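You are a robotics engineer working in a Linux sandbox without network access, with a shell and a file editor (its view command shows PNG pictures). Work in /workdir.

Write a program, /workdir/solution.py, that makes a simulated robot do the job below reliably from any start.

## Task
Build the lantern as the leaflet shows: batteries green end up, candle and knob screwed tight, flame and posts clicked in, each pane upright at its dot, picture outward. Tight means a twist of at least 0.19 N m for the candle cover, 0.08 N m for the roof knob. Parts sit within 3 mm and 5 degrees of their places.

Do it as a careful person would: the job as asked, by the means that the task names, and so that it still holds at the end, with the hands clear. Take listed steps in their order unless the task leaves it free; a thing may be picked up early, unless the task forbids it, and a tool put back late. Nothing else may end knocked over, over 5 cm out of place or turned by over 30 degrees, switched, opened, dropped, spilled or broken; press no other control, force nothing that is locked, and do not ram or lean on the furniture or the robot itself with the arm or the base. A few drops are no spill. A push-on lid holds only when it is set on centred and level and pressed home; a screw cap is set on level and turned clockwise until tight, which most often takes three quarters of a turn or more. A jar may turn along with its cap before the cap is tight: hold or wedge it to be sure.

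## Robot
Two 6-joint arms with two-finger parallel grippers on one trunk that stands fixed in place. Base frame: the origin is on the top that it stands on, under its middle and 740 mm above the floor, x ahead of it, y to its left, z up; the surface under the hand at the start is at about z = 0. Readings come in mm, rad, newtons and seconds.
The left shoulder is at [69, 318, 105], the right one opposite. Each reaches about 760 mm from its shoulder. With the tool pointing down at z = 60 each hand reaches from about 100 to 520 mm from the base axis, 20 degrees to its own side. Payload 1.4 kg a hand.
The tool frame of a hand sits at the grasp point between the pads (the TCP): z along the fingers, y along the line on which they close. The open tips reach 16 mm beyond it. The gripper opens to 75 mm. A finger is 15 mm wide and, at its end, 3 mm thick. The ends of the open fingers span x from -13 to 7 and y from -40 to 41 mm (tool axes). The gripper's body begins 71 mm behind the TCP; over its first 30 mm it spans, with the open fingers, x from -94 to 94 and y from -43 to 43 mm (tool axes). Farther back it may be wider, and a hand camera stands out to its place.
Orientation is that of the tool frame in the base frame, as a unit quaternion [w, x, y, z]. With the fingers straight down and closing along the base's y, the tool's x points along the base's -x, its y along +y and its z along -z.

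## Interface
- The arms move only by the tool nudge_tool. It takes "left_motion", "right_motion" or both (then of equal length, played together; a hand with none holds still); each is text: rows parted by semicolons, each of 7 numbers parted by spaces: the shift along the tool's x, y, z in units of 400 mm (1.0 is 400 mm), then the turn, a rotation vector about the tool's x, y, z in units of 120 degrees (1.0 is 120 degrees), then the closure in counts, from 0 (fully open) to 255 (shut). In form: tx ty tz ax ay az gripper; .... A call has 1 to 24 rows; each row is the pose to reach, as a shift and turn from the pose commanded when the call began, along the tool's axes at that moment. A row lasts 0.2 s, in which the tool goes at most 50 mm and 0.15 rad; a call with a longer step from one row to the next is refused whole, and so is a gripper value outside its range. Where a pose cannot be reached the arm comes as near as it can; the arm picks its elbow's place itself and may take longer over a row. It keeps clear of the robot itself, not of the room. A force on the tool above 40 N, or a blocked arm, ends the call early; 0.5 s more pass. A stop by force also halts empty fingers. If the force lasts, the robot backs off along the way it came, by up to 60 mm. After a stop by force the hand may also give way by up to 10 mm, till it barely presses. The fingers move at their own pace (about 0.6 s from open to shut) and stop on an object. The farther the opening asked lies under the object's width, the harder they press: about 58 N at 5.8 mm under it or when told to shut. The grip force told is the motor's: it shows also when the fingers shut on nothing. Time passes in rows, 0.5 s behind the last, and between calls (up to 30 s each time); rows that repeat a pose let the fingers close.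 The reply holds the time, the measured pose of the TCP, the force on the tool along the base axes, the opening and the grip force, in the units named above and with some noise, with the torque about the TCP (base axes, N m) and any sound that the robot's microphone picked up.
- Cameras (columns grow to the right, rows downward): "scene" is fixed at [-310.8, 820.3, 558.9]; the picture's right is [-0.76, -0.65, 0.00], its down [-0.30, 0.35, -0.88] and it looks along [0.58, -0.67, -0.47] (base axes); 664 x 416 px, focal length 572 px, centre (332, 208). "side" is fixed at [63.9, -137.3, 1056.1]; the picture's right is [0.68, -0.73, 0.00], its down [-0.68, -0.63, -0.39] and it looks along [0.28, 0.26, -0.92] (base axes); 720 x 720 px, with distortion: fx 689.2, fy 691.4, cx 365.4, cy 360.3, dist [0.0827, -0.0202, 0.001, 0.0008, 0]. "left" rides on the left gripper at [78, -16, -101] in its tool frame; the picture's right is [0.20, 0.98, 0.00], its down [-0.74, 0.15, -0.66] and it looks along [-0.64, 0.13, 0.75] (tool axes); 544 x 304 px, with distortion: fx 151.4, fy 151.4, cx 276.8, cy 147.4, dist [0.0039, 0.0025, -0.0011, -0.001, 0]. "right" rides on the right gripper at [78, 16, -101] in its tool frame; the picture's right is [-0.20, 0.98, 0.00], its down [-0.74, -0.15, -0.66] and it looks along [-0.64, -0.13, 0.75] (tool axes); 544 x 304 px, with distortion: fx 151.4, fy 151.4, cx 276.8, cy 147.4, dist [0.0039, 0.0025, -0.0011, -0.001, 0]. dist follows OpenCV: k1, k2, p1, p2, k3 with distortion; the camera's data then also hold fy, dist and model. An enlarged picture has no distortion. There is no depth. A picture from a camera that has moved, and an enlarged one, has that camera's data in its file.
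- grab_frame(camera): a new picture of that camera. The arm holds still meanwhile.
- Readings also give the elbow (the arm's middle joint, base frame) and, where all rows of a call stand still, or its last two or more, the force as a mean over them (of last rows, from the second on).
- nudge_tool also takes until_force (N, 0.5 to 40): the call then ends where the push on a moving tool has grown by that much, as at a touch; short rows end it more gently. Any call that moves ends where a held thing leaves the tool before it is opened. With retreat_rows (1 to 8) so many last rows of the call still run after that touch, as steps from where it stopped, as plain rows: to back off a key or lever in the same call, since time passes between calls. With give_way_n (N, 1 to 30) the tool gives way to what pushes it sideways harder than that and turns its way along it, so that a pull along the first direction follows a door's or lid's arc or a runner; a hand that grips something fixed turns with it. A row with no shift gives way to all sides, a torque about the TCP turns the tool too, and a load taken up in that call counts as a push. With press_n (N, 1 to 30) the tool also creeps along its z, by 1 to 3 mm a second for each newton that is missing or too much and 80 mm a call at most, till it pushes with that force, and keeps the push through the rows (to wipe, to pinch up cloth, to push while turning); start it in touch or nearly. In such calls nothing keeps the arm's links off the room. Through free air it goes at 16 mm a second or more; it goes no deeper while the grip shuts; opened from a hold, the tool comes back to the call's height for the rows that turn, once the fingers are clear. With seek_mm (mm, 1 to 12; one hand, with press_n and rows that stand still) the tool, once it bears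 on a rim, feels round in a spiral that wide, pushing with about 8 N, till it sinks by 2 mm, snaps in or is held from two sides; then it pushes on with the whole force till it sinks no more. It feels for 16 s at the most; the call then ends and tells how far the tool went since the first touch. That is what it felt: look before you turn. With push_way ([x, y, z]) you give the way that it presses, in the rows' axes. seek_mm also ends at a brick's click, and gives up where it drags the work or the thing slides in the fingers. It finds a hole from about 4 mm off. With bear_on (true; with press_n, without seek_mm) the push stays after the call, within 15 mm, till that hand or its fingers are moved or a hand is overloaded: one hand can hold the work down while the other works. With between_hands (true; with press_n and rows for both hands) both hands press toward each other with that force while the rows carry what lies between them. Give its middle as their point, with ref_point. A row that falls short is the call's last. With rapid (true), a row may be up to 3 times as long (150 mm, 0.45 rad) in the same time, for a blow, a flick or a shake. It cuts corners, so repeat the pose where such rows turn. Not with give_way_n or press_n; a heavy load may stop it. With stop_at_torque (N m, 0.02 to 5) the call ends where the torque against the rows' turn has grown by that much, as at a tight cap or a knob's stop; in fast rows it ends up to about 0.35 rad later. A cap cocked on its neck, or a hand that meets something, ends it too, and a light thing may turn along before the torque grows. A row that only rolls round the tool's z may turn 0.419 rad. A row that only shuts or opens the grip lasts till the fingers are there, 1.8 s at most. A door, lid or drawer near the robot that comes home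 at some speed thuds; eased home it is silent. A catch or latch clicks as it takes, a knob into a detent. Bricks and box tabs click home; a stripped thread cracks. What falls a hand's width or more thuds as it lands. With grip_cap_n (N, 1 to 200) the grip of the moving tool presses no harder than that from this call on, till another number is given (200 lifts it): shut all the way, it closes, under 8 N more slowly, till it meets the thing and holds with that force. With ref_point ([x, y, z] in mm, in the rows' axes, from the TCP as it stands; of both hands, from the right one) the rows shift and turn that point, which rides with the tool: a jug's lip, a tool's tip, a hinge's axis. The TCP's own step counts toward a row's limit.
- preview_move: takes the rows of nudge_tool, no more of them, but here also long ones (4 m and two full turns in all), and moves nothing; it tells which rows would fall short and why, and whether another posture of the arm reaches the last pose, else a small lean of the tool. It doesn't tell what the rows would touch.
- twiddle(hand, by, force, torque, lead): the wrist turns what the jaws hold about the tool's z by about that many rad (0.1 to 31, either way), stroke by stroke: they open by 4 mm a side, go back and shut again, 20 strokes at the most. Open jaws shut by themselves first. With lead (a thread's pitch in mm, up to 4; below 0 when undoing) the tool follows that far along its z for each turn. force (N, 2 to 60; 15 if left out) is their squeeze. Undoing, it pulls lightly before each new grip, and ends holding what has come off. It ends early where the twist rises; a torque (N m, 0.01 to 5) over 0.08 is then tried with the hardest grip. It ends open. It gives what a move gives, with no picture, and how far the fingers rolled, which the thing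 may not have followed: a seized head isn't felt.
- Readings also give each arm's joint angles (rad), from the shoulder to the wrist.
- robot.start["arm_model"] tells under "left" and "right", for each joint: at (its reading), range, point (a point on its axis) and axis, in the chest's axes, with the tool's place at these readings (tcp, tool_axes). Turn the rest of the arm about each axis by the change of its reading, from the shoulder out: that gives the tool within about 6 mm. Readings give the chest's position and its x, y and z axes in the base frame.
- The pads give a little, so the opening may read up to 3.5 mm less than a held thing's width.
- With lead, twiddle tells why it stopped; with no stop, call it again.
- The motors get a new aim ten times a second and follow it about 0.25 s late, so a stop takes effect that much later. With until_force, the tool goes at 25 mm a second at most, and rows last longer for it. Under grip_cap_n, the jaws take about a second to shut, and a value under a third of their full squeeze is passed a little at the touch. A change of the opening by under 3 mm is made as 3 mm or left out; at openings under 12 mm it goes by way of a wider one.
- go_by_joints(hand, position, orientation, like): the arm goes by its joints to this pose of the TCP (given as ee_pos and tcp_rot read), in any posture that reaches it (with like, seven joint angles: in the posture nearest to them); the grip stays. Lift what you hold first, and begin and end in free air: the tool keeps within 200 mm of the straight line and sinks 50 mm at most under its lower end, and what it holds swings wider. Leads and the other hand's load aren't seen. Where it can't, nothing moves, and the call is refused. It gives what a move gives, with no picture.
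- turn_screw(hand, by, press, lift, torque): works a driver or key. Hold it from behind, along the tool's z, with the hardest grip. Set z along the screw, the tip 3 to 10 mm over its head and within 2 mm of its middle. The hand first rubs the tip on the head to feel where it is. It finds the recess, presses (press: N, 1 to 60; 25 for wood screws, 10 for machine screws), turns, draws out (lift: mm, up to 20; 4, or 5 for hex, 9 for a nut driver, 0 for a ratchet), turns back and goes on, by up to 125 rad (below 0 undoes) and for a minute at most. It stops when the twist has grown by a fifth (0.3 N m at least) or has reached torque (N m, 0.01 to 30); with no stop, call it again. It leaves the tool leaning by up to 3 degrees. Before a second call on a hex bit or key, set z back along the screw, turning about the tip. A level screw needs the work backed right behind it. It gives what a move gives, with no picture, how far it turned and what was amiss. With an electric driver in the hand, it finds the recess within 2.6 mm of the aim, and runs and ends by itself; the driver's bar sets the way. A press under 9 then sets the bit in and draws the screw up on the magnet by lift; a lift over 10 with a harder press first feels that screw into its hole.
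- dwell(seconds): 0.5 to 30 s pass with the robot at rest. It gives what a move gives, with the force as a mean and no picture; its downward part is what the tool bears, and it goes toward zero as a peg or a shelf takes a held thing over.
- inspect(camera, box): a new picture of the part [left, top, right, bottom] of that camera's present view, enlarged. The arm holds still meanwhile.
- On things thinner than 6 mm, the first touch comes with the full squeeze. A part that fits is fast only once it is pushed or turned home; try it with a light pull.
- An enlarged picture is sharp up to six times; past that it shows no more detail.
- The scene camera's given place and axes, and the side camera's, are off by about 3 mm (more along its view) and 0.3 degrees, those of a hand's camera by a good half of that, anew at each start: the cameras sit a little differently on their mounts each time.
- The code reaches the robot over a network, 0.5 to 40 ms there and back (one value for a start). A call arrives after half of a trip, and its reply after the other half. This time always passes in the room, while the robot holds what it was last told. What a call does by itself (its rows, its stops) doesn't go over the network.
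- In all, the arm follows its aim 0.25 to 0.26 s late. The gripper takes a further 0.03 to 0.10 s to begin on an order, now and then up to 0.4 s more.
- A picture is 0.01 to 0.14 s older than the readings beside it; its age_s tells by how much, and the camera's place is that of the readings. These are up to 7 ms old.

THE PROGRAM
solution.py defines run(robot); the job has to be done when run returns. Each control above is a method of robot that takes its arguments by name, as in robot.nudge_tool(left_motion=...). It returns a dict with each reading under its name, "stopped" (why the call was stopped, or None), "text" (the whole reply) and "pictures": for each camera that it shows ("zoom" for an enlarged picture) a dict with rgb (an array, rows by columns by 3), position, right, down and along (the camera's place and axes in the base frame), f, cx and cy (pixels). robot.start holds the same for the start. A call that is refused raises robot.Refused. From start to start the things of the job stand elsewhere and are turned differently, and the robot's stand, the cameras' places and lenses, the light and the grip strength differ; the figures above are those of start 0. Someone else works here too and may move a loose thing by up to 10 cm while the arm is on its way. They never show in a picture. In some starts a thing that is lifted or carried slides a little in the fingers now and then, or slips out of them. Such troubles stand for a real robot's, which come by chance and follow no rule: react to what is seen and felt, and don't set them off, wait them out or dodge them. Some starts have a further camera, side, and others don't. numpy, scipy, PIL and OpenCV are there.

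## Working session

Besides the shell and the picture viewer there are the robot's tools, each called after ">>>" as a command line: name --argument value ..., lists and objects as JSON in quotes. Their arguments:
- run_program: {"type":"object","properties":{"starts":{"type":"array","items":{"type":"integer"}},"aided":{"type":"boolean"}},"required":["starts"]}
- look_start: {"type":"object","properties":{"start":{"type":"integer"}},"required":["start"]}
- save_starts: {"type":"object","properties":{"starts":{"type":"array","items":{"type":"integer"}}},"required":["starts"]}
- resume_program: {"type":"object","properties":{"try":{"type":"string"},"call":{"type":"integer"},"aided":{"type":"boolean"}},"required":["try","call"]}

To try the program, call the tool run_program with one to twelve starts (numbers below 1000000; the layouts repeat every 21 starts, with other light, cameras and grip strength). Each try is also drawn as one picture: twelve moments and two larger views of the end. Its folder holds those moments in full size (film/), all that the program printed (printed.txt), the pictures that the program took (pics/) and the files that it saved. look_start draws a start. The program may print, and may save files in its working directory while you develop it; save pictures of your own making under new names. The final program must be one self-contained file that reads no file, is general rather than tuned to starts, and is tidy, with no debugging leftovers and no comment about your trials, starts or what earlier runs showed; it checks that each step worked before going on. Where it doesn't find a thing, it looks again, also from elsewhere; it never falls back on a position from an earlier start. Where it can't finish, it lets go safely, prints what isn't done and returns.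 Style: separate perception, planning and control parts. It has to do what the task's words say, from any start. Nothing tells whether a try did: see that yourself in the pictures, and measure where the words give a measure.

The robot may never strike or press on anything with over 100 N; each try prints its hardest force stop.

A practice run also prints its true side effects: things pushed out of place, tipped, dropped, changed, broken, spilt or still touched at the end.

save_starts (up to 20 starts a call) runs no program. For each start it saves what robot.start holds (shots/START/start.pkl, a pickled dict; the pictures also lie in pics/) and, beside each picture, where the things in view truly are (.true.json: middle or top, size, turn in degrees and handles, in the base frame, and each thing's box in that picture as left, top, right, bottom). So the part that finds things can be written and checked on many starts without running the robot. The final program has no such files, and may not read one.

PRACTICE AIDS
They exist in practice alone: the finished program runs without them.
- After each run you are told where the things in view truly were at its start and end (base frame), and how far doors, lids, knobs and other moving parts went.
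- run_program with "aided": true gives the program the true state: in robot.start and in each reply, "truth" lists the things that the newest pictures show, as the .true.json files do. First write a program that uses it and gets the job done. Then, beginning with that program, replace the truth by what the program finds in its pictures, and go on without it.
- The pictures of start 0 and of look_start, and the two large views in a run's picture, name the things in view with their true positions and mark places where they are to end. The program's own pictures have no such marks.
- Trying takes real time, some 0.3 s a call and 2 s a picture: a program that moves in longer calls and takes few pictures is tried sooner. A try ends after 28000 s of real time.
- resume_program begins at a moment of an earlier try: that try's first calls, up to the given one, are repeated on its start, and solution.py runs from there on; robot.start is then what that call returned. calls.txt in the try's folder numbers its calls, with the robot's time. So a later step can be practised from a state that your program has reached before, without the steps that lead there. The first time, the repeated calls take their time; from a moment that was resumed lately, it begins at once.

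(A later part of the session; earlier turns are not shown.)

View /workdir/view/a.jpg

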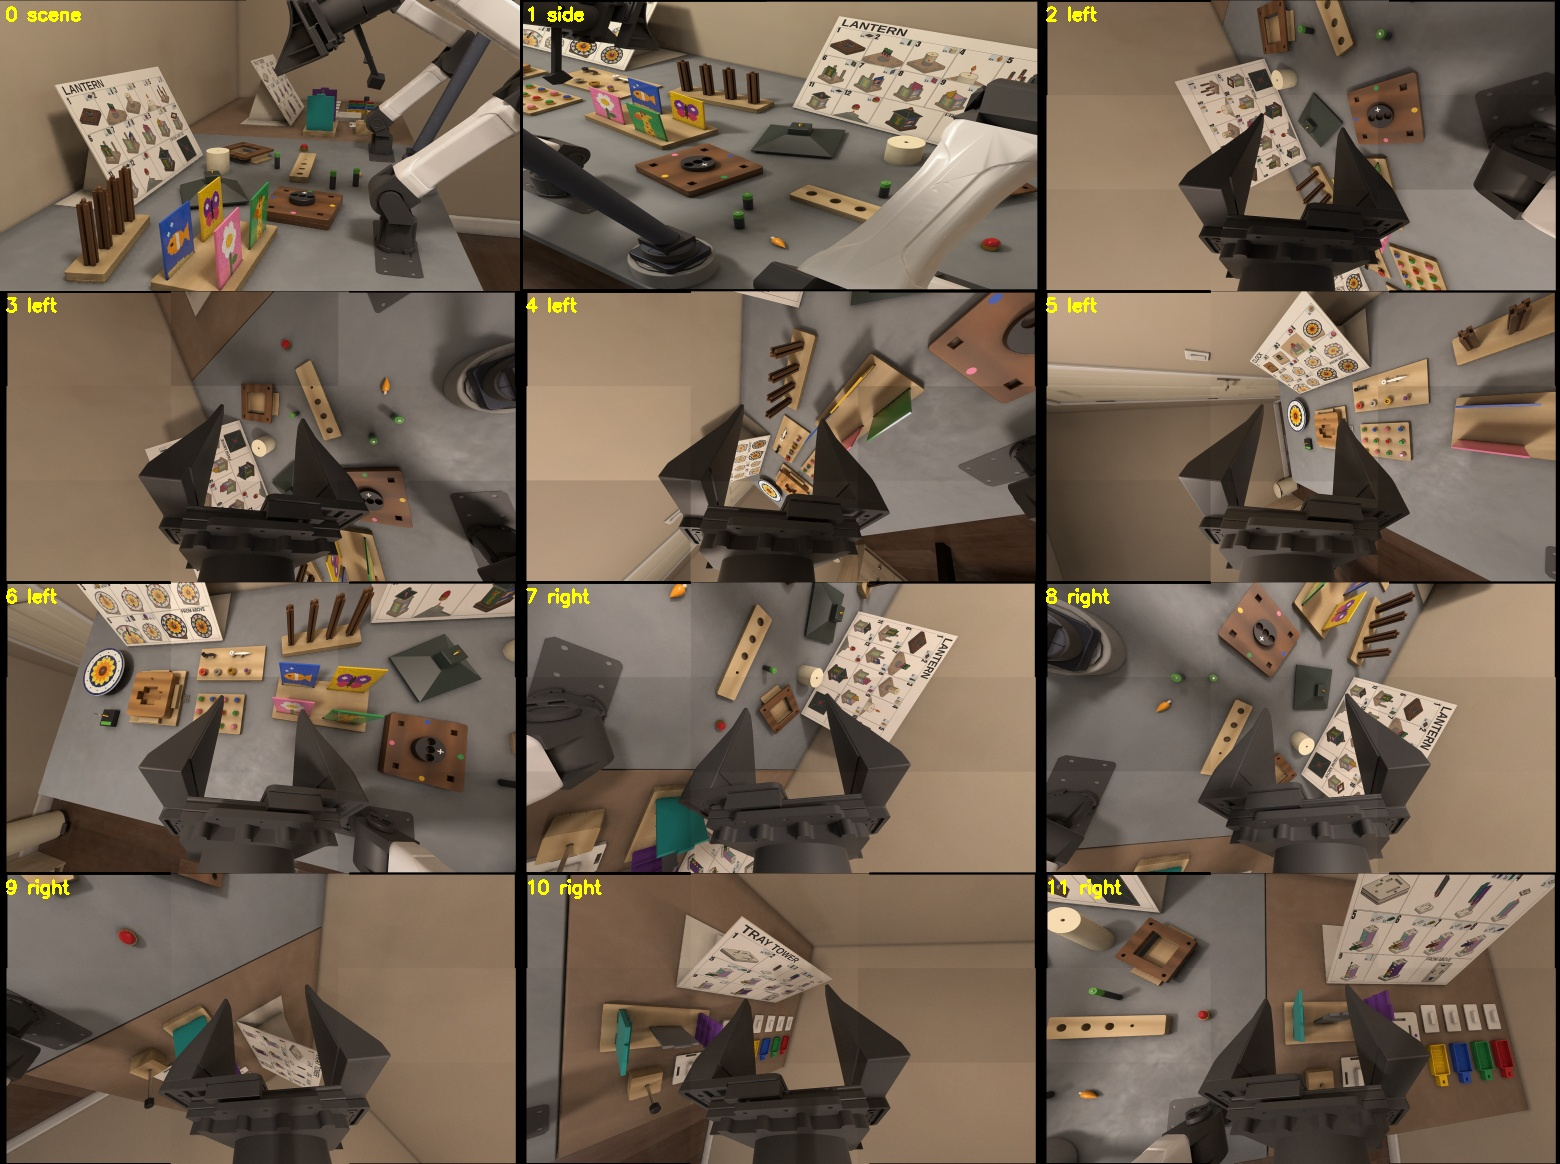

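>>> run_program --starts '[105,107,108,109,110,111,112,113,114,115]' --aided true

```text
start 105: the program ran to its end; ended at 46 s after 114 calls; force stops 0; side effects: none; picture: runs/023_start105/film.png
truly, at the start (base frame, mm): lantern base middle [221.0, 150.0, 19.0], turned -102.0 degrees; battery middle [282.0, -222.0, 25.0], turned -90.0 degrees; battery middle [339.0, 188.0, 25.0], turned -105.0 degrees; battery middle [167.0, 41.0, 25.0], turned -52.0 degrees; giraffe pane middle [173.0, 376.0, 60.0], turned -118.0 degrees; fish pane middle [304.0, 443.0, 60.0], turned -118.0 degrees; flower pane middle [234.0, 480.0, 60.0], turned -118.0 degrees; butterfly pane middle [248.0, 337.0, 60.0], turned -118.0 degrees; top frame middle [469.0, -102.0, 22.0], turned -74.0 degrees; lantern roof middle [475.0, 148.0, 35.0], turned -83.0 degrees; candle cover middle [103.0, -57.0, 31.0], turned -174.0 degrees; flame tip middle [330.0, -76.0, 6.0], turned 18.0 degrees; lantern post middle [463.0, 445.0, 71.0], turned -114.0 degrees; lantern post middle [443.0, 397.0, 71.0], turned -114.0 degrees; lantern post middle [422.0, 350.0, 71.0], turned -114.0 degrees; lantern post middle [401.0, 302.0, 71.0], turned -114.0 degrees
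truly, at the end (base frame, mm): lantern base middle [221.0, 150.0, 19.0], turned -102.0 degrees; battery middle [282.0, -222.0, 25.0], turned -90.0 degrees; battery middle [339.0, 188.0, 25.0], turned -105.0 degrees; battery middle [167.0, 41.0, 25.0], turned -52.0 degrees; giraffe pane middle [173.0, 376.0, 60.0], turned -118.0 degrees; fish pane middle [304.0, 443.0, 60.0], turned -118.0 degrees; flower pane middle [234.0, 480.0, 60.0], turned -118.0 degrees; butterfly pane middle [248.0, 337.0, 60.0], turned -118.0 degrees; top frame middle [469.0, -102.0, 22.0], turned -74.0 degrees; lantern roof middle [475.0, 148.0, 35.0], turned -83.0 degrees; candle cover middle [103.0, -57.0, 31.0], turned -174.0 degrees; flame tip middle [330.0, -76.0, 6.0], turned 18.0 degrees; lantern post middle [463.0, 445.0, 71.0], turned -114.0 degrees; lantern post middle [443.0, 397.0, 71.0], turned -114.0 degrees; lantern post middle [422.0, 350.0, 71.0], turned -114.0 degrees; lantern post middle [401.0, 302.0, 71.0], turned -114.0 degrees

start 107: the program ran to its end; ended at 46 s after 114 calls; force stops 0; side effects: none; picture: runs/023_start107/film.png
truly, at the start (base frame, mm): lantern base middle [264.0, 161.0, 19.0], turned 75.0 degrees; battery middle [425.0, 266.0, 25.0], turned -45.0 degrees; battery middle [446.0, 232.0, 25.0], turned -4.0 degrees; battery middle [374.0, -64.0, 25.0], turned -23.0 degrees; giraffe pane middle [283.0, 362.0, 60.0], turned -95.0 degrees; fish pane middle [378.0, 474.0, 60.0], turned -95.0 degrees; flower pane middle [298.0, 481.0, 60.0], turned -95.0 degrees; butterfly pane middle [367.0, 355.0, 60.0], turned -95.0 degrees; top frame middle [474.0, -175.0, 22.0], turned -97.0 degrees; lantern roof middle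 [458.0, 53.0, 35.0], turned -83.0 degrees; candle cover middle [143.0, -62.0, 31.0], turned 121.0 degrees; flame tip middle [348.0, -234.0, 6.0], turned 99.0 degrees; lantern post middle [492.0, 478.0, 71.0], turned -102.0 degrees; lantern post middle [481.0, 428.0, 71.0], turned -102.0 degrees; lantern post middle [470.0, 377.0, 71.0], turned -102.0 degrees; lantern post middle [460.0, 326.0, 71.0], turned -102.0 degrees
truly, at the end (base frame, mm): lantern base middle [264.0, 161.0, 19.0], turned 75.0 degrees; battery middle [425.0, 266.0, 25.0], turned -45.0 degrees; battery middle [446.0, 232.0, 25.0], turned -4.0 degrees; battery middle [374.0, -64.0, 25.0], turned -23.0 degrees; giraffe pane middle [283.0, 362.0, 60.0], turned -95.0 degrees; fish pane middle [378.0, 474.0, 60.0], turned -95.0 degrees; flower pane middle [298.0, 481.0, 60.0], turned -95.0 degrees; butterfly pane middle [367.0, 355.0, 60.0], turned -95.0 degrees; top frame middle [474.0, -175.0, 22.0], turned -97.0 degrees; lantern roof middle [458.0, 53.0, 35.0], turned -83.0 degrees; candle cover middle [143.0, -62.0, 31.0], turned 121.0 degrees; flame tip middle [348.0, -234.0, 6.0], turned 99.0 degrees; lantern post middle [492.0, 478.0, 71.0], turned -102.0 degrees; lantern post middle [481.0, 428.0, 71.0], turned -102.0 degrees; lantern post middle [470.0, 377.0, 71.0], turned -102.0 degrees; lantern post middle [460.0, 326.0, 71.0], turned -102.0 degrees

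start 108: the program ran to its end; ended at 49 s after 114 calls; force stops 0; side effects: none; picture: runs/023_start108/film.png
truly, at the start (base frame, mm): lantern base middle [276.0, 205.0, 19.0], turned 172.0 degrees; battery middle [125.0, -58.0, 25.0], turned 1.0 degrees; battery middle [201.0, 82.0, 25.0], turned 163.0 degrees; battery middle [175.0, -62.0, 25.0], turned -125.0 degrees; giraffe pane middle [257.0, 365.0, 60.0], turned -70.0 degrees; fish pane middle [296.0, 506.0, 60.0], turned -70.0 degrees; flower pane middle [221.0, 479.0, 60.0], turned -70.0 degrees; butterfly pane middle [337.0, 393.0, 60.0], turned -70.0 degrees; top frame middle [462.0, -121.0, 22.0], turned -109.0 degrees; lantern roof middle [479.0, 105.0, 35.0], turned -90.0 degrees; candle cover middle [358.0, 52.0, 31.0], turned -64.0 degrees; flame tip middle [415.0, 260.0, 6.0], turned -89.0 degrees; lantern post middle [502.0, 535.0, 71.0], turned -108.0 degrees; lantern post middle [486.0, 486.0, 71.0], turned -108.0 degrees; lantern post middle [470.0, 436.0, 71.0], turned -108.0 degrees; lantern post middle [454.0, 387.0, 71.0], turned -108.0 degrees
truly, at the end (base frame, mm): lantern base middle [276.0, 205.0, 19.0], turned 172.0 degrees; battery middle [125.0, -58.0, 25.0], turned 1.0 degrees; battery middle [201.0, 82.0, 25.0], turned 163.0 degrees; battery middle [175.0, -62.0, 25.0], turned -125.0 degrees; giraffe pane middle [257.0, 365.0, 60.0], turned -70.0 degrees; fish pane middle [296.0, 506.0, 60.0], turned -70.0 degrees; flower pane middle [221.0, 479.0, 60.0], turned -70.0 degrees; butterfly pane middle [337.0, 393.0, 60.0], turned -70.0 degrees; top frame middle [462.0, -121.0, 22.0], turned -109.0 degrees; lantern roof middle [479.0,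 105.0, 35.0], turned -90.0 degrees; candle cover middle [358.0, 52.0, 31.0], turned -64.0 degrees; flame tip middle [415.0, 260.0, 6.0], turned -89.0 degrees; lantern post middle [502.0, 535.0, 71.0], turned -108.0 degrees; lantern post middle [486.0, 486.0, 71.0], turned -108.0 degrees; lantern post middle [470.0, 436.0, 71.0], turned -108.0 degrees; lantern post middle [454.0, 387.0, 71.0], turned -108.0 degrees

start 109: the program ran to its end; ended at 46 s after 114 calls; force stops 0; side effects: none; picture: runs/023_start109/film.png
truly, at the start (base frame, mm): lantern base middle [307.0, -70.0, 19.0], turned -90.0 degrees; battery middle [352.0, -221.0, 25.0], turned 39.0 degrees; battery middle [316.0, -212.0, 25.0], turned -38.0 degrees; battery middle [149.0, -434.0, 25.0], turned 99.0 degrees; giraffe pane middle [272.0, 84.0, 60.0], turned -80.0 degrees; fish pane middle [333.0, 217.0, 60.0], turned -80.0 degrees; flower pane middle [255.0, 203.0, 60.0], turned -80.0 degrees; butterfly pane middle [355.0, 99.0, 60.0], turned -80.0 degrees; top frame middle [463.0, -382.0, 22.0], turned -62.0 degrees; lantern roof middle [470.0, -151.0, 35.0], turned 6.0 degrees; candle cover middle [139.0, -196.0, 31.0], turned -138.0 degrees; flame tip middle [319.0, -470.0, 6.0], turned -134.0 degrees; lantern post middle [526.0, 297.0, 71.0], turned -112.0 degrees; lantern post middle [507.0, 248.0, 71.0], turned -112.0 degrees; lantern post middle [487.0, 200.0, 71.0], turned -112.0 degrees; lantern post middle [468.0, 152.0, 71.0], turned -112.0 degrees
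truly, at the end (base frame, mm): lantern base middle [307.0, -70.0, 19.0], turned -90.0 degrees; battery middle [352.0, -221.0, 25.0], turned 39.0 degrees; battery middle [316.0, -212.0, 25.0], turned -38.0 degrees; battery middle [149.0, -434.0, 25.0], turned 99.0 degrees; giraffe pane middle [272.0, 84.0, 60.0], turned -80.0 degrees; fish pane middle [333.0, 217.0, 60.0], turned -80.0 degrees; flower pane middle [255.0, 203.0, 60.0], turned -80.0 degrees; butterfly pane middle [355.0, 99.0, 60.0], turned -80.0 degrees; top frame middle [463.0, -382.0, 22.0], turned -62.0 degrees; lantern roof middle [470.0, -151.0, 35.0], turned 6.0 degrees; candle cover middle [139.0, -196.0, 31.0], turned -138.0 degrees; flame tip middle [319.0, -470.0, 6.0], turned -134.0 degrees; lantern post middle [526.0, 297.0, 71.0], turned -112.0 degrees; lantern post middle [507.0, 248.0, 71.0], turned -112.0 degrees; lantern post middle [487.0, 200.0, 71.0], turned -112.0 degrees; lantern post middle [468.0, 152.0, 71.0], turned -112.0 degrees

start 110: the program ran to its end; ended at 48 s after 114 calls; force stops 0; side effects: none; picture: runs/023_start110/film.png
truly, at the start (base frame, mm): lantern base middle [306.0, 183.0, 19.0], turned -90.0 degrees; battery middle [123.0, 88.0, 25.0], turned -28.0 degrees; battery middle [297.0, 284.0, 25.0], turned -24.0 degrees; battery middle [314.0, -6.0, 25.0], turned -148.0 degrees; giraffe pane middle [274.0, 392.0, 60.0], turned -94.0 degrees; fish pane middle [366.0, 506.0, 60.0], turned -94.0 degrees; flower pane middle [287.0, 512.0, 60.0], turned -94.0 degrees; butterfly pane middle [358.0, 386.0, 60.0], turned -94.0 degrees; top frame middle [451.0, -71.0, 22.0], turned -77.0 degrees; lantern roof middle [480.0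, 102.0, 35.0], turned -87.0 degrees; candle cover middle [432.0, 238.0, 31.0], turned -58.0 degrees; flame tip middle [166.0, 190.0, 6.0], turned 84.0 degrees; lantern post middle [507.0, 517.0, 71.0], turned -100.0 degrees; lantern post middle [498.0, 465.0, 71.0], turned -100.0 degrees; lantern post middle [489.0, 414.0, 71.0], turned -100.0 degrees; lantern post middle [480.0, 363.0, 71.0], turned -100.0 degrees
truly, at the end (base frame, mm): lantern base middle [306.0, 183.0, 19.0], turned -90.0 degrees; battery middle [123.0, 88.0, 25.0], turned -28.0 degrees; battery middle [297.0, 284.0, 25.0], turned -24.0 degrees; battery middle [314.0, -6.0, 25.0], turned -148.0 degrees; giraffe pane middle [274.0, 392.0, 60.0], turned -94.0 degrees; fish pane middle [366.0, 506.0, 60.0], turned -94.0 degrees; flower pane middle [287.0, 512.0, 60.0], turned -94.0 degrees; butterfly pane middle [358.0, 386.0, 60.0], turned -94.0 degrees; top frame middle [451.0, -71.0, 22.0], turned -77.0 degrees; lantern roof middle [480.0, 102.0, 35.0], turned -87.0 degrees; candle cover middle [432.0, 238.0, 31.0], turned -58.0 degrees; flame tip middle [166.0, 190.0, 6.0], turned 84.0 degrees; lantern post middle [507.0, 517.0, 71.0], turned -100.0 degrees; lantern post middle [498.0, 465.0, 71.0], turned -100.0 degrees; lantern post middle [489.0, 414.0, 71.0], turned -100.0 degrees; lantern post middle [480.0, 363.0, 71.0], turned -100.0 degrees

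start 111: the program ran to its end; ended at 46 s after 114 calls; force stops 0; side effects: none; picture: runs/023_start111/film.png
truly, at the start (base frame, mm): lantern base middle [316.0, 129.0, 19.0], turned -119.0 degrees; battery middle [488.0, 60.0, 25.0], turned 119.0 degrees; battery middle [184.0, 237.0, 25.0], turned 97.0 degrees; battery middle [431.0, -5.0, 25.0], turned -165.0 degrees; giraffe pane middle [303.0, 338.0, 60.0], turned -96.0 degrees; fish pane middle [399.0, 448.0, 60.0], turned -96.0 degrees; flower pane middle [320.0, 457.0, 60.0], turned -96.0 degrees; butterfly pane middle [381.0, 330.0, 59.0], turned -96.0 degrees; top frame middle [443.0, -167.0, 22.0], turned -105.0 degrees; lantern roof middle [496.0, 177.0, 35.0], turned 0.0 degrees; candle cover middle [293.0, -247.0, 31.0], turned -27.0 degrees; flame tip middle [164.0, 69.0, 6.0], turned 146.0 degrees; lantern post middle [471.0, 457.0, 71.0], turned -87.0 degrees; lantern post middle [474.0, 405.0, 71.0], turned -87.0 degrees; lantern post middle [476.0, 353.0, 71.0], turned -87.0 degrees; lantern post middle [479.0, 302.0, 71.0], turned -87.0 degrees
truly, at the end (base frame, mm): lantern base middle [316.0, 129.0, 19.0], turned -119.0 degrees; battery middle [488.0, 60.0, 25.0], turned 119.0 degrees; battery middle [184.0, 237.0, 25.0], turned 97.0 degrees; battery middle [431.0, -5.0, 25.0], turned -165.0 degrees; giraffe pane middle [303.0, 338.0, 60.0], turned -96.0 degrees; fish pane middle [399.0, 448.0, 60.0], turned -96.0 degrees; flower pane middle [320.0, 457.0, 60.0], turned -96.0 degrees; butterfly pane middle [381.0, 330.0, 59.0], turned -96.0 degrees; top frame middle [443.0, -167.0, 22.0], turned -105.0 degrees; lantern roof middle [496.0, 177.0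, 35.0], turned 0.0 degrees; candle cover middle [293.0, -247.0, 31.0], turned -27.0 degrees; flame tip middle [164.0, 69.0, 6.0], turned 146.0 degrees; lantern post middle [471.0, 457.0, 71.0], turned -87.0 degrees; lantern post middle [474.0, 405.0, 71.0], turned -87.0 degrees; lantern post middle [476.0, 353.0, 71.0], turned -87.0 degrees; lantern post middle [479.0, 302.0, 71.0], turned -87.0 degrees

start 112: the program ran to its end; ended at 46 s after 114 calls; force stops 0; side effects: none; picture: runs/023_start112/film.png
truly, at the start (base frame, mm): lantern base middle [308.0, 174.0, 19.0], turned -94.0 degrees; battery middle [296.0, -211.0, 25.0], turned -179.0 degrees; battery middle [347.0, -24.0, 25.0], turned 177.0 degrees; battery middle [179.0, -92.0, 25.0], turned -75.0 degrees; giraffe pane middle [298.0, 388.0, 60.0], turned -100.0 degrees; fish pane middle [402.0, 491.0, 60.0], turned -100.0 degrees; flower pane middle [324.0, 505.0, 60.0], turned -100.0 degrees; butterfly pane middle [381.0, 373.0, 60.0], turned -100.0 degrees; top frame middle [454.0, -51.0, 22.0], turned -82.0 degrees; lantern roof middle [467.0, 152.0, 35.0], turned 93.0 degrees; candle cover middle [172.0, 204.0, 31.0], turned 91.0 degrees; flame tip middle [186.0, 30.0, 6.0], turned -24.0 degrees; lantern post middle [484.0, 512.0, 71.0], turned -87.0 degrees; lantern post middle [487.0, 460.0, 71.0], turned -87.0 degrees; lantern post middle [490.0, 408.0, 71.0], turned -87.0 degrees; lantern post middle [493.0, 356.0, 71.0], turned -87.0 degrees
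truly, at the end (base frame, mm): lantern base middle [308.0, 174.0, 19.0], turned -94.0 degrees; battery middle [296.0, -211.0, 25.0], turned -179.0 degrees; battery middle [347.0, -24.0, 25.0], turned 177.0 degrees; battery middle [179.0, -92.0, 25.0], turned -75.0 degrees; giraffe pane middle [298.0, 388.0, 60.0], turned -100.0 degrees; fish pane middle [402.0, 491.0, 60.0], turned -100.0 degrees; flower pane middle [324.0, 505.0, 60.0], turned -100.0 degrees; butterfly pane middle [381.0, 373.0, 60.0], turned -100.0 degrees; top frame middle [454.0, -51.0, 22.0], turned -82.0 degrees; lantern roof middle [467.0, 152.0, 35.0], turned 93.0 degrees; candle cover middle [172.0, 204.0, 31.0], turned 91.0 degrees; flame tip middle [186.0, 30.0, 6.0], turned -24.0 degrees; lantern post middle [484.0, 512.0, 71.0], turned -87.0 degrees; lantern post middle [487.0, 460.0, 71.0], turned -87.0 degrees; lantern post middle [490.0, 408.0, 71.0], turned -87.0 degrees; lantern post middle [493.0, 356.0, 71.0], turned -87.0 degrees

start 113: the program ran to its end; ended at 45 s after 114 calls; force stops 0; side effects: none; picture: runs/023_start113/film.png
truly, at the start (base frame, mm): lantern base middle [254.0, -158.0, 19.0], turned 43.0 degrees; battery middle [436.0, -323.0, 25.0], turned -76.0 degrees; battery middle [172.0, -376.0, 25.0], turned -107.0 degrees; battery middle [371.0, -369.0, 25.0], turned 154.0 degrees; giraffe pane middle [285.0, 37.0, 60.0], turned -100.0 degrees; fish pane middle [389.0, 140.0, 60.0], turned -100.0 degrees; flower pane middle [310.0, 154.0, 60.0], turned -100.0 degrees; butterfly pane middle [368.0, 22.0, 60.0], turned -100.0 degrees; top frame middle [472.0, -466.0, 22.0], turned -90.0 degrees; lantern roof middle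 [465.0, -170.0, 35.0], turned 15.0 degrees; candle cover middle [376.0, -309.0, 31.0], turned -82.0 degrees; flame tip middle [142.0, -315.0, 6.0], turned -166.0 degrees; lantern post middle [559.0, 171.0, 71.0], turned -111.0 degrees; lantern post middle [540.0, 122.0, 71.0], turned -111.0 degrees; lantern post middle [522.0, 73.0, 71.0], turned -111.0 degrees; lantern post middle [503.0, 25.0, 71.0], turned -111.0 degrees
truly, at the end (base frame, mm): lantern base middle [254.0, -158.0, 19.0], turned 43.0 degrees; battery middle [436.0, -323.0, 25.0], turned -76.0 degrees; battery middle [172.0, -376.0, 25.0], turned -107.0 degrees; battery middle [371.0, -369.0, 25.0], turned 154.0 degrees; giraffe pane middle [285.0, 37.0, 60.0], turned -100.0 degrees; fish pane middle [389.0, 140.0, 60.0], turned -100.0 degrees; flower pane middle [310.0, 154.0, 60.0], turned -100.0 degrees; butterfly pane middle [368.0, 22.0, 60.0], turned -100.0 degrees; top frame middle [472.0, -466.0, 22.0], turned -90.0 degrees; lantern roof middle [465.0, -170.0, 35.0], turned 15.0 degrees; candle cover middle [376.0, -309.0, 31.0], turned -82.0 degrees; flame tip middle [142.0, -315.0, 6.0], turned -166.0 degrees; lantern post middle [559.0, 171.0, 71.0], turned -111.0 degrees; lantern post middle [540.0, 122.0, 71.0], turned -111.0 degrees; lantern post middle [522.0, 73.0, 71.0], turned -111.0 degrees; lantern post middle [503.0, 25.0, 71.0], turned -111.0 degrees

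start 114: the program ran to its end; ended at 45 s after 114 calls; force stops 0; side effects: none; picture: runs/023_start114/film.png
truly, at the start (base frame, mm): lantern base middle [195.0, -146.0, 19.0], turned 7.0 degrees; battery middle [333.0, -114.0, 25.0], turned -149.0 degrees; battery middle [321.0, -477.0, 25.0], turned 139.0 degrees; battery middle [328.0, -260.0, 25.0], turned -171.0 degrees; giraffe pane middle [275.0, 43.0, 60.0], turned -93.0 degrees; fish pane middle [366.0, 158.0, 60.0], turned -93.0 degrees; flower pane middle [286.0, 162.0, 60.0], turned -93.0 degrees; butterfly pane middle [359.0, 38.0, 60.0], turned -93.0 degrees; top frame middle [480.0, -454.0, 22.0], turned -81.0 degrees; lantern roof middle [449.0, -252.0, 35.0], turned -102.0 degrees; candle cover middle [252.0, -571.0, 31.0], turned 47.0 degrees; flame tip middle [361.0, -541.0, 6.0], turned -10.0 degrees; lantern post middle [520.0, 148.0, 71.0], turned -96.0 degrees; lantern post middle [514.0, 96.0, 71.0], turned -96.0 degrees; lantern post middle [509.0, 45.0, 71.0], turned -96.0 degrees; lantern post middle [503.0, -7.0, 71.0], turned -96.0 degrees
truly, at the end (base frame, mm): lantern base middle [195.0, -146.0, 19.0], turned 7.0 degrees; battery middle [333.0, -114.0, 25.0], turned -149.0 degrees; battery middle [321.0, -477.0, 25.0], turned 139.0 degrees; battery middle [328.0, -260.0, 25.0], turned -171.0 degrees; giraffe pane middle [275.0, 43.0, 60.0], turned -93.0 degrees; fish pane middle [366.0, 158.0, 60.0], turned -93.0 degrees; flower pane middle [286.0, 162.0, 60.0], turned -93.0 degrees; butterfly pane middle [359.0, 38.0, 60.0], turned -93.0 degrees; top frame middle [480.0, -454.0, 22.0], turned -81.0 degrees; lantern roof middle [449.0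, -252.0, 35.0], turned -102.0 degrees; candle cover middle [252.0, -571.0, 31.0], turned 47.0 degrees; flame tip middle [361.0, -541.0, 6.0], turned -10.0 degrees; lantern post middle [520.0, 148.0, 71.0], turned -96.0 degrees; lantern post middle [514.0, 96.0, 71.0], turned -96.0 degrees; lantern post middle [509.0, 45.0, 71.0], turned -96.0 degrees; lantern post middle [503.0, -7.0, 71.0], turned -96.0 degrees

start 115: the program ran to its end; ended at 47 s after 114 calls; force stops 0; side effects: none; picture: runs/023_start115/film.png
truly, at the start (base frame, mm): lantern base middle [186.0, -12.0, 19.0], turned -103.0 degrees; battery middle [149.0, -326.0, 25.0], turned 96.0 degrees; battery middle [496.0, -132.0, 25.0], turned -93.0 degrees; battery middle [441.0, -140.0, 25.0], turned 171.0 degrees; giraffe pane middle [230.0, 178.0, 60.0], turned -96.0 degrees; fish pane middle [326.0, 288.0, 60.0], turned -96.0 degrees; flower pane middle [247.0, 297.0, 60.0], turned -96.0 degrees; butterfly pane middle [314.0, 169.0, 60.0], turned -96.0 degrees; top frame middle [377.0, -309.0, 22.0], turned -79.0 degrees; lantern roof middle [407.0, -5.0, 35.0], turned 54.0 degrees; candle cover middle [342.0, -156.0, 31.0], turned -54.0 degrees; flame tip middle [511.0, -199.0, 6.0], turned -173.0 degrees; lantern post middle [460.0, 292.0, 71.0], turned -102.0 degrees; lantern post middle [450.0, 241.0, 71.0], turned -102.0 degrees; lantern post middle [439.0, 190.0, 71.0], turned -102.0 degrees; lantern post middle [428.0, 139.0, 71.0], turned -102.0 degrees
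truly, at the end (base frame, mm): lantern base middle [186.0, -12.0, 19.0], turned -103.0 degrees; battery middle [149.0, -326.0, 25.0], turned 96.0 degrees; battery middle [496.0, -132.0, 25.0], turned -93.0 degrees; battery middle [441.0, -140.0, 25.0], turned 171.0 degrees; giraffe pane middle [230.0, 178.0, 60.0], turned -96.0 degrees; fish pane middle [326.0, 288.0, 60.0], turned -96.0 degrees; flower pane middle [247.0, 297.0, 60.0], turned -96.0 degrees; butterfly pane middle [314.0, 169.0, 60.0], turned -96.0 degrees; top frame middle [377.0, -309.0, 22.0], turned -79.0 degrees; lantern roof middle [407.0, -5.0, 35.0], turned 54.0 degrees; candle cover middle [342.0, -156.0, 31.0], turned -54.0 degrees; flame tip middle [511.0, -199.0, 6.0], turned -173.0 degrees; lantern post middle [460.0, 292.0, 71.0], turned -102.0 degrees; lantern post middle [450.0, 241.0, 71.0], turned -102.0 degrees; lantern post middle [439.0, 190.0, 71.0], turned -102.0 degrees; lantern post middle [428.0, 139.0, 71.0], turned -102.0 degrees
```

```bash
cd /workdir && ls && wc -l src/*.py dev/*.py && cat solution.py && ls runs | tail -20
```

```text
dev
pics
runs
shots
solution.py
src
start0
view
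   157 src/a_geometry.py
   183 src/b_shape.py
   116 src/c_parts.py
   137 src/d_robot.py
   219 src/e_fit.py
   191 src/f_belief.py
   124 src/g_eyes.py
   398 src/i_plan.py
   153 src/j_control.py
   314 src/k_skills.py
    40 dev/aided.py
    16 dev/cal1.py
    25 dev/cal2.py
    28 dev/cal3.py
    32 dev/cal4.py
    30 dev/cal5.py
    11 dev/draw.py
     5 dev/ed.py
    76 dev/exp_batt.py
    66 dev/exp_cover.py
    36 dev/exp_job.py
    72 dev/exp_screw.py
    17 dev/fr.py
     8 dev/grip1.py
    71 dev/harness.py
    37 dev/k0.py
  1992 dev/lib.py
    12 dev/prof.py
     7 dev/pv.py
    29 dev/reach.py
    30 dev/refine.py
    31 dev/scene.py
    21 dev/shapes.py
    18 dev/sheet.py
    25 dev/sv.py
    16 dev/t1.py
    23 dev/t2.py
    11 dev/t3.py
    10 dev/t4.py
    18 dev/t5.py
    21 dev/t6.py
    13 dev/t7.py
     7 dev/truth.py
    21 dev/vz.py
  4867 total
import sys;sys.path.insert(0,'/workdir/dev')
from aided import *
import pickle
def run(robot):
    robot=harness.Wrap(robot);b=Belief(robot.start);eyes=Eyes(robot,b);arms=Arms(robot,b);D=[];T={}
    lib.FIXTURES.append(Solid(np.vstack([box_corners((130,900),(-900,900),(0,170))])))
    for h in HANDS:
        arms.anchor(h);q=b.posture(h);arms.follow(h,[q-vec(0,.5,0,0,0,0),REST])
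    def shot(c):
        v=eyes.panorama(c);v.rgb=cv2.imencode('.png',v.rgb.astype(np.uint8))[1];D.append((c,{k:x for k,x in arms.reply.items() if k not in('pictures','truth')},v))
        T.update({(t['name'],tuple(t['centre'])):t for t in robot.truth or []})
    for c in eyes.lenses:
        if c not in HANDS: shot(c)
    for h in HANDS:
        for q in SURVEY:
            s=SIDE[h];arms.go(h,q*vec(s,1,1,1,s,s),margin=40);shot(h)
        arms.go(h,REST)
    pickle.dump((robot.start,D,list(T.values())),open('survey.pkl','wb'))
013_start0
014_start0
015_start0
016_start0
017_start0
018_start0
019_start0
020_start0
021_start0
022_start1
023_start105
023_start107
023_start108
023_start109
023_start110
023_start111
023_start112
023_start113
023_start114
023_start115
```

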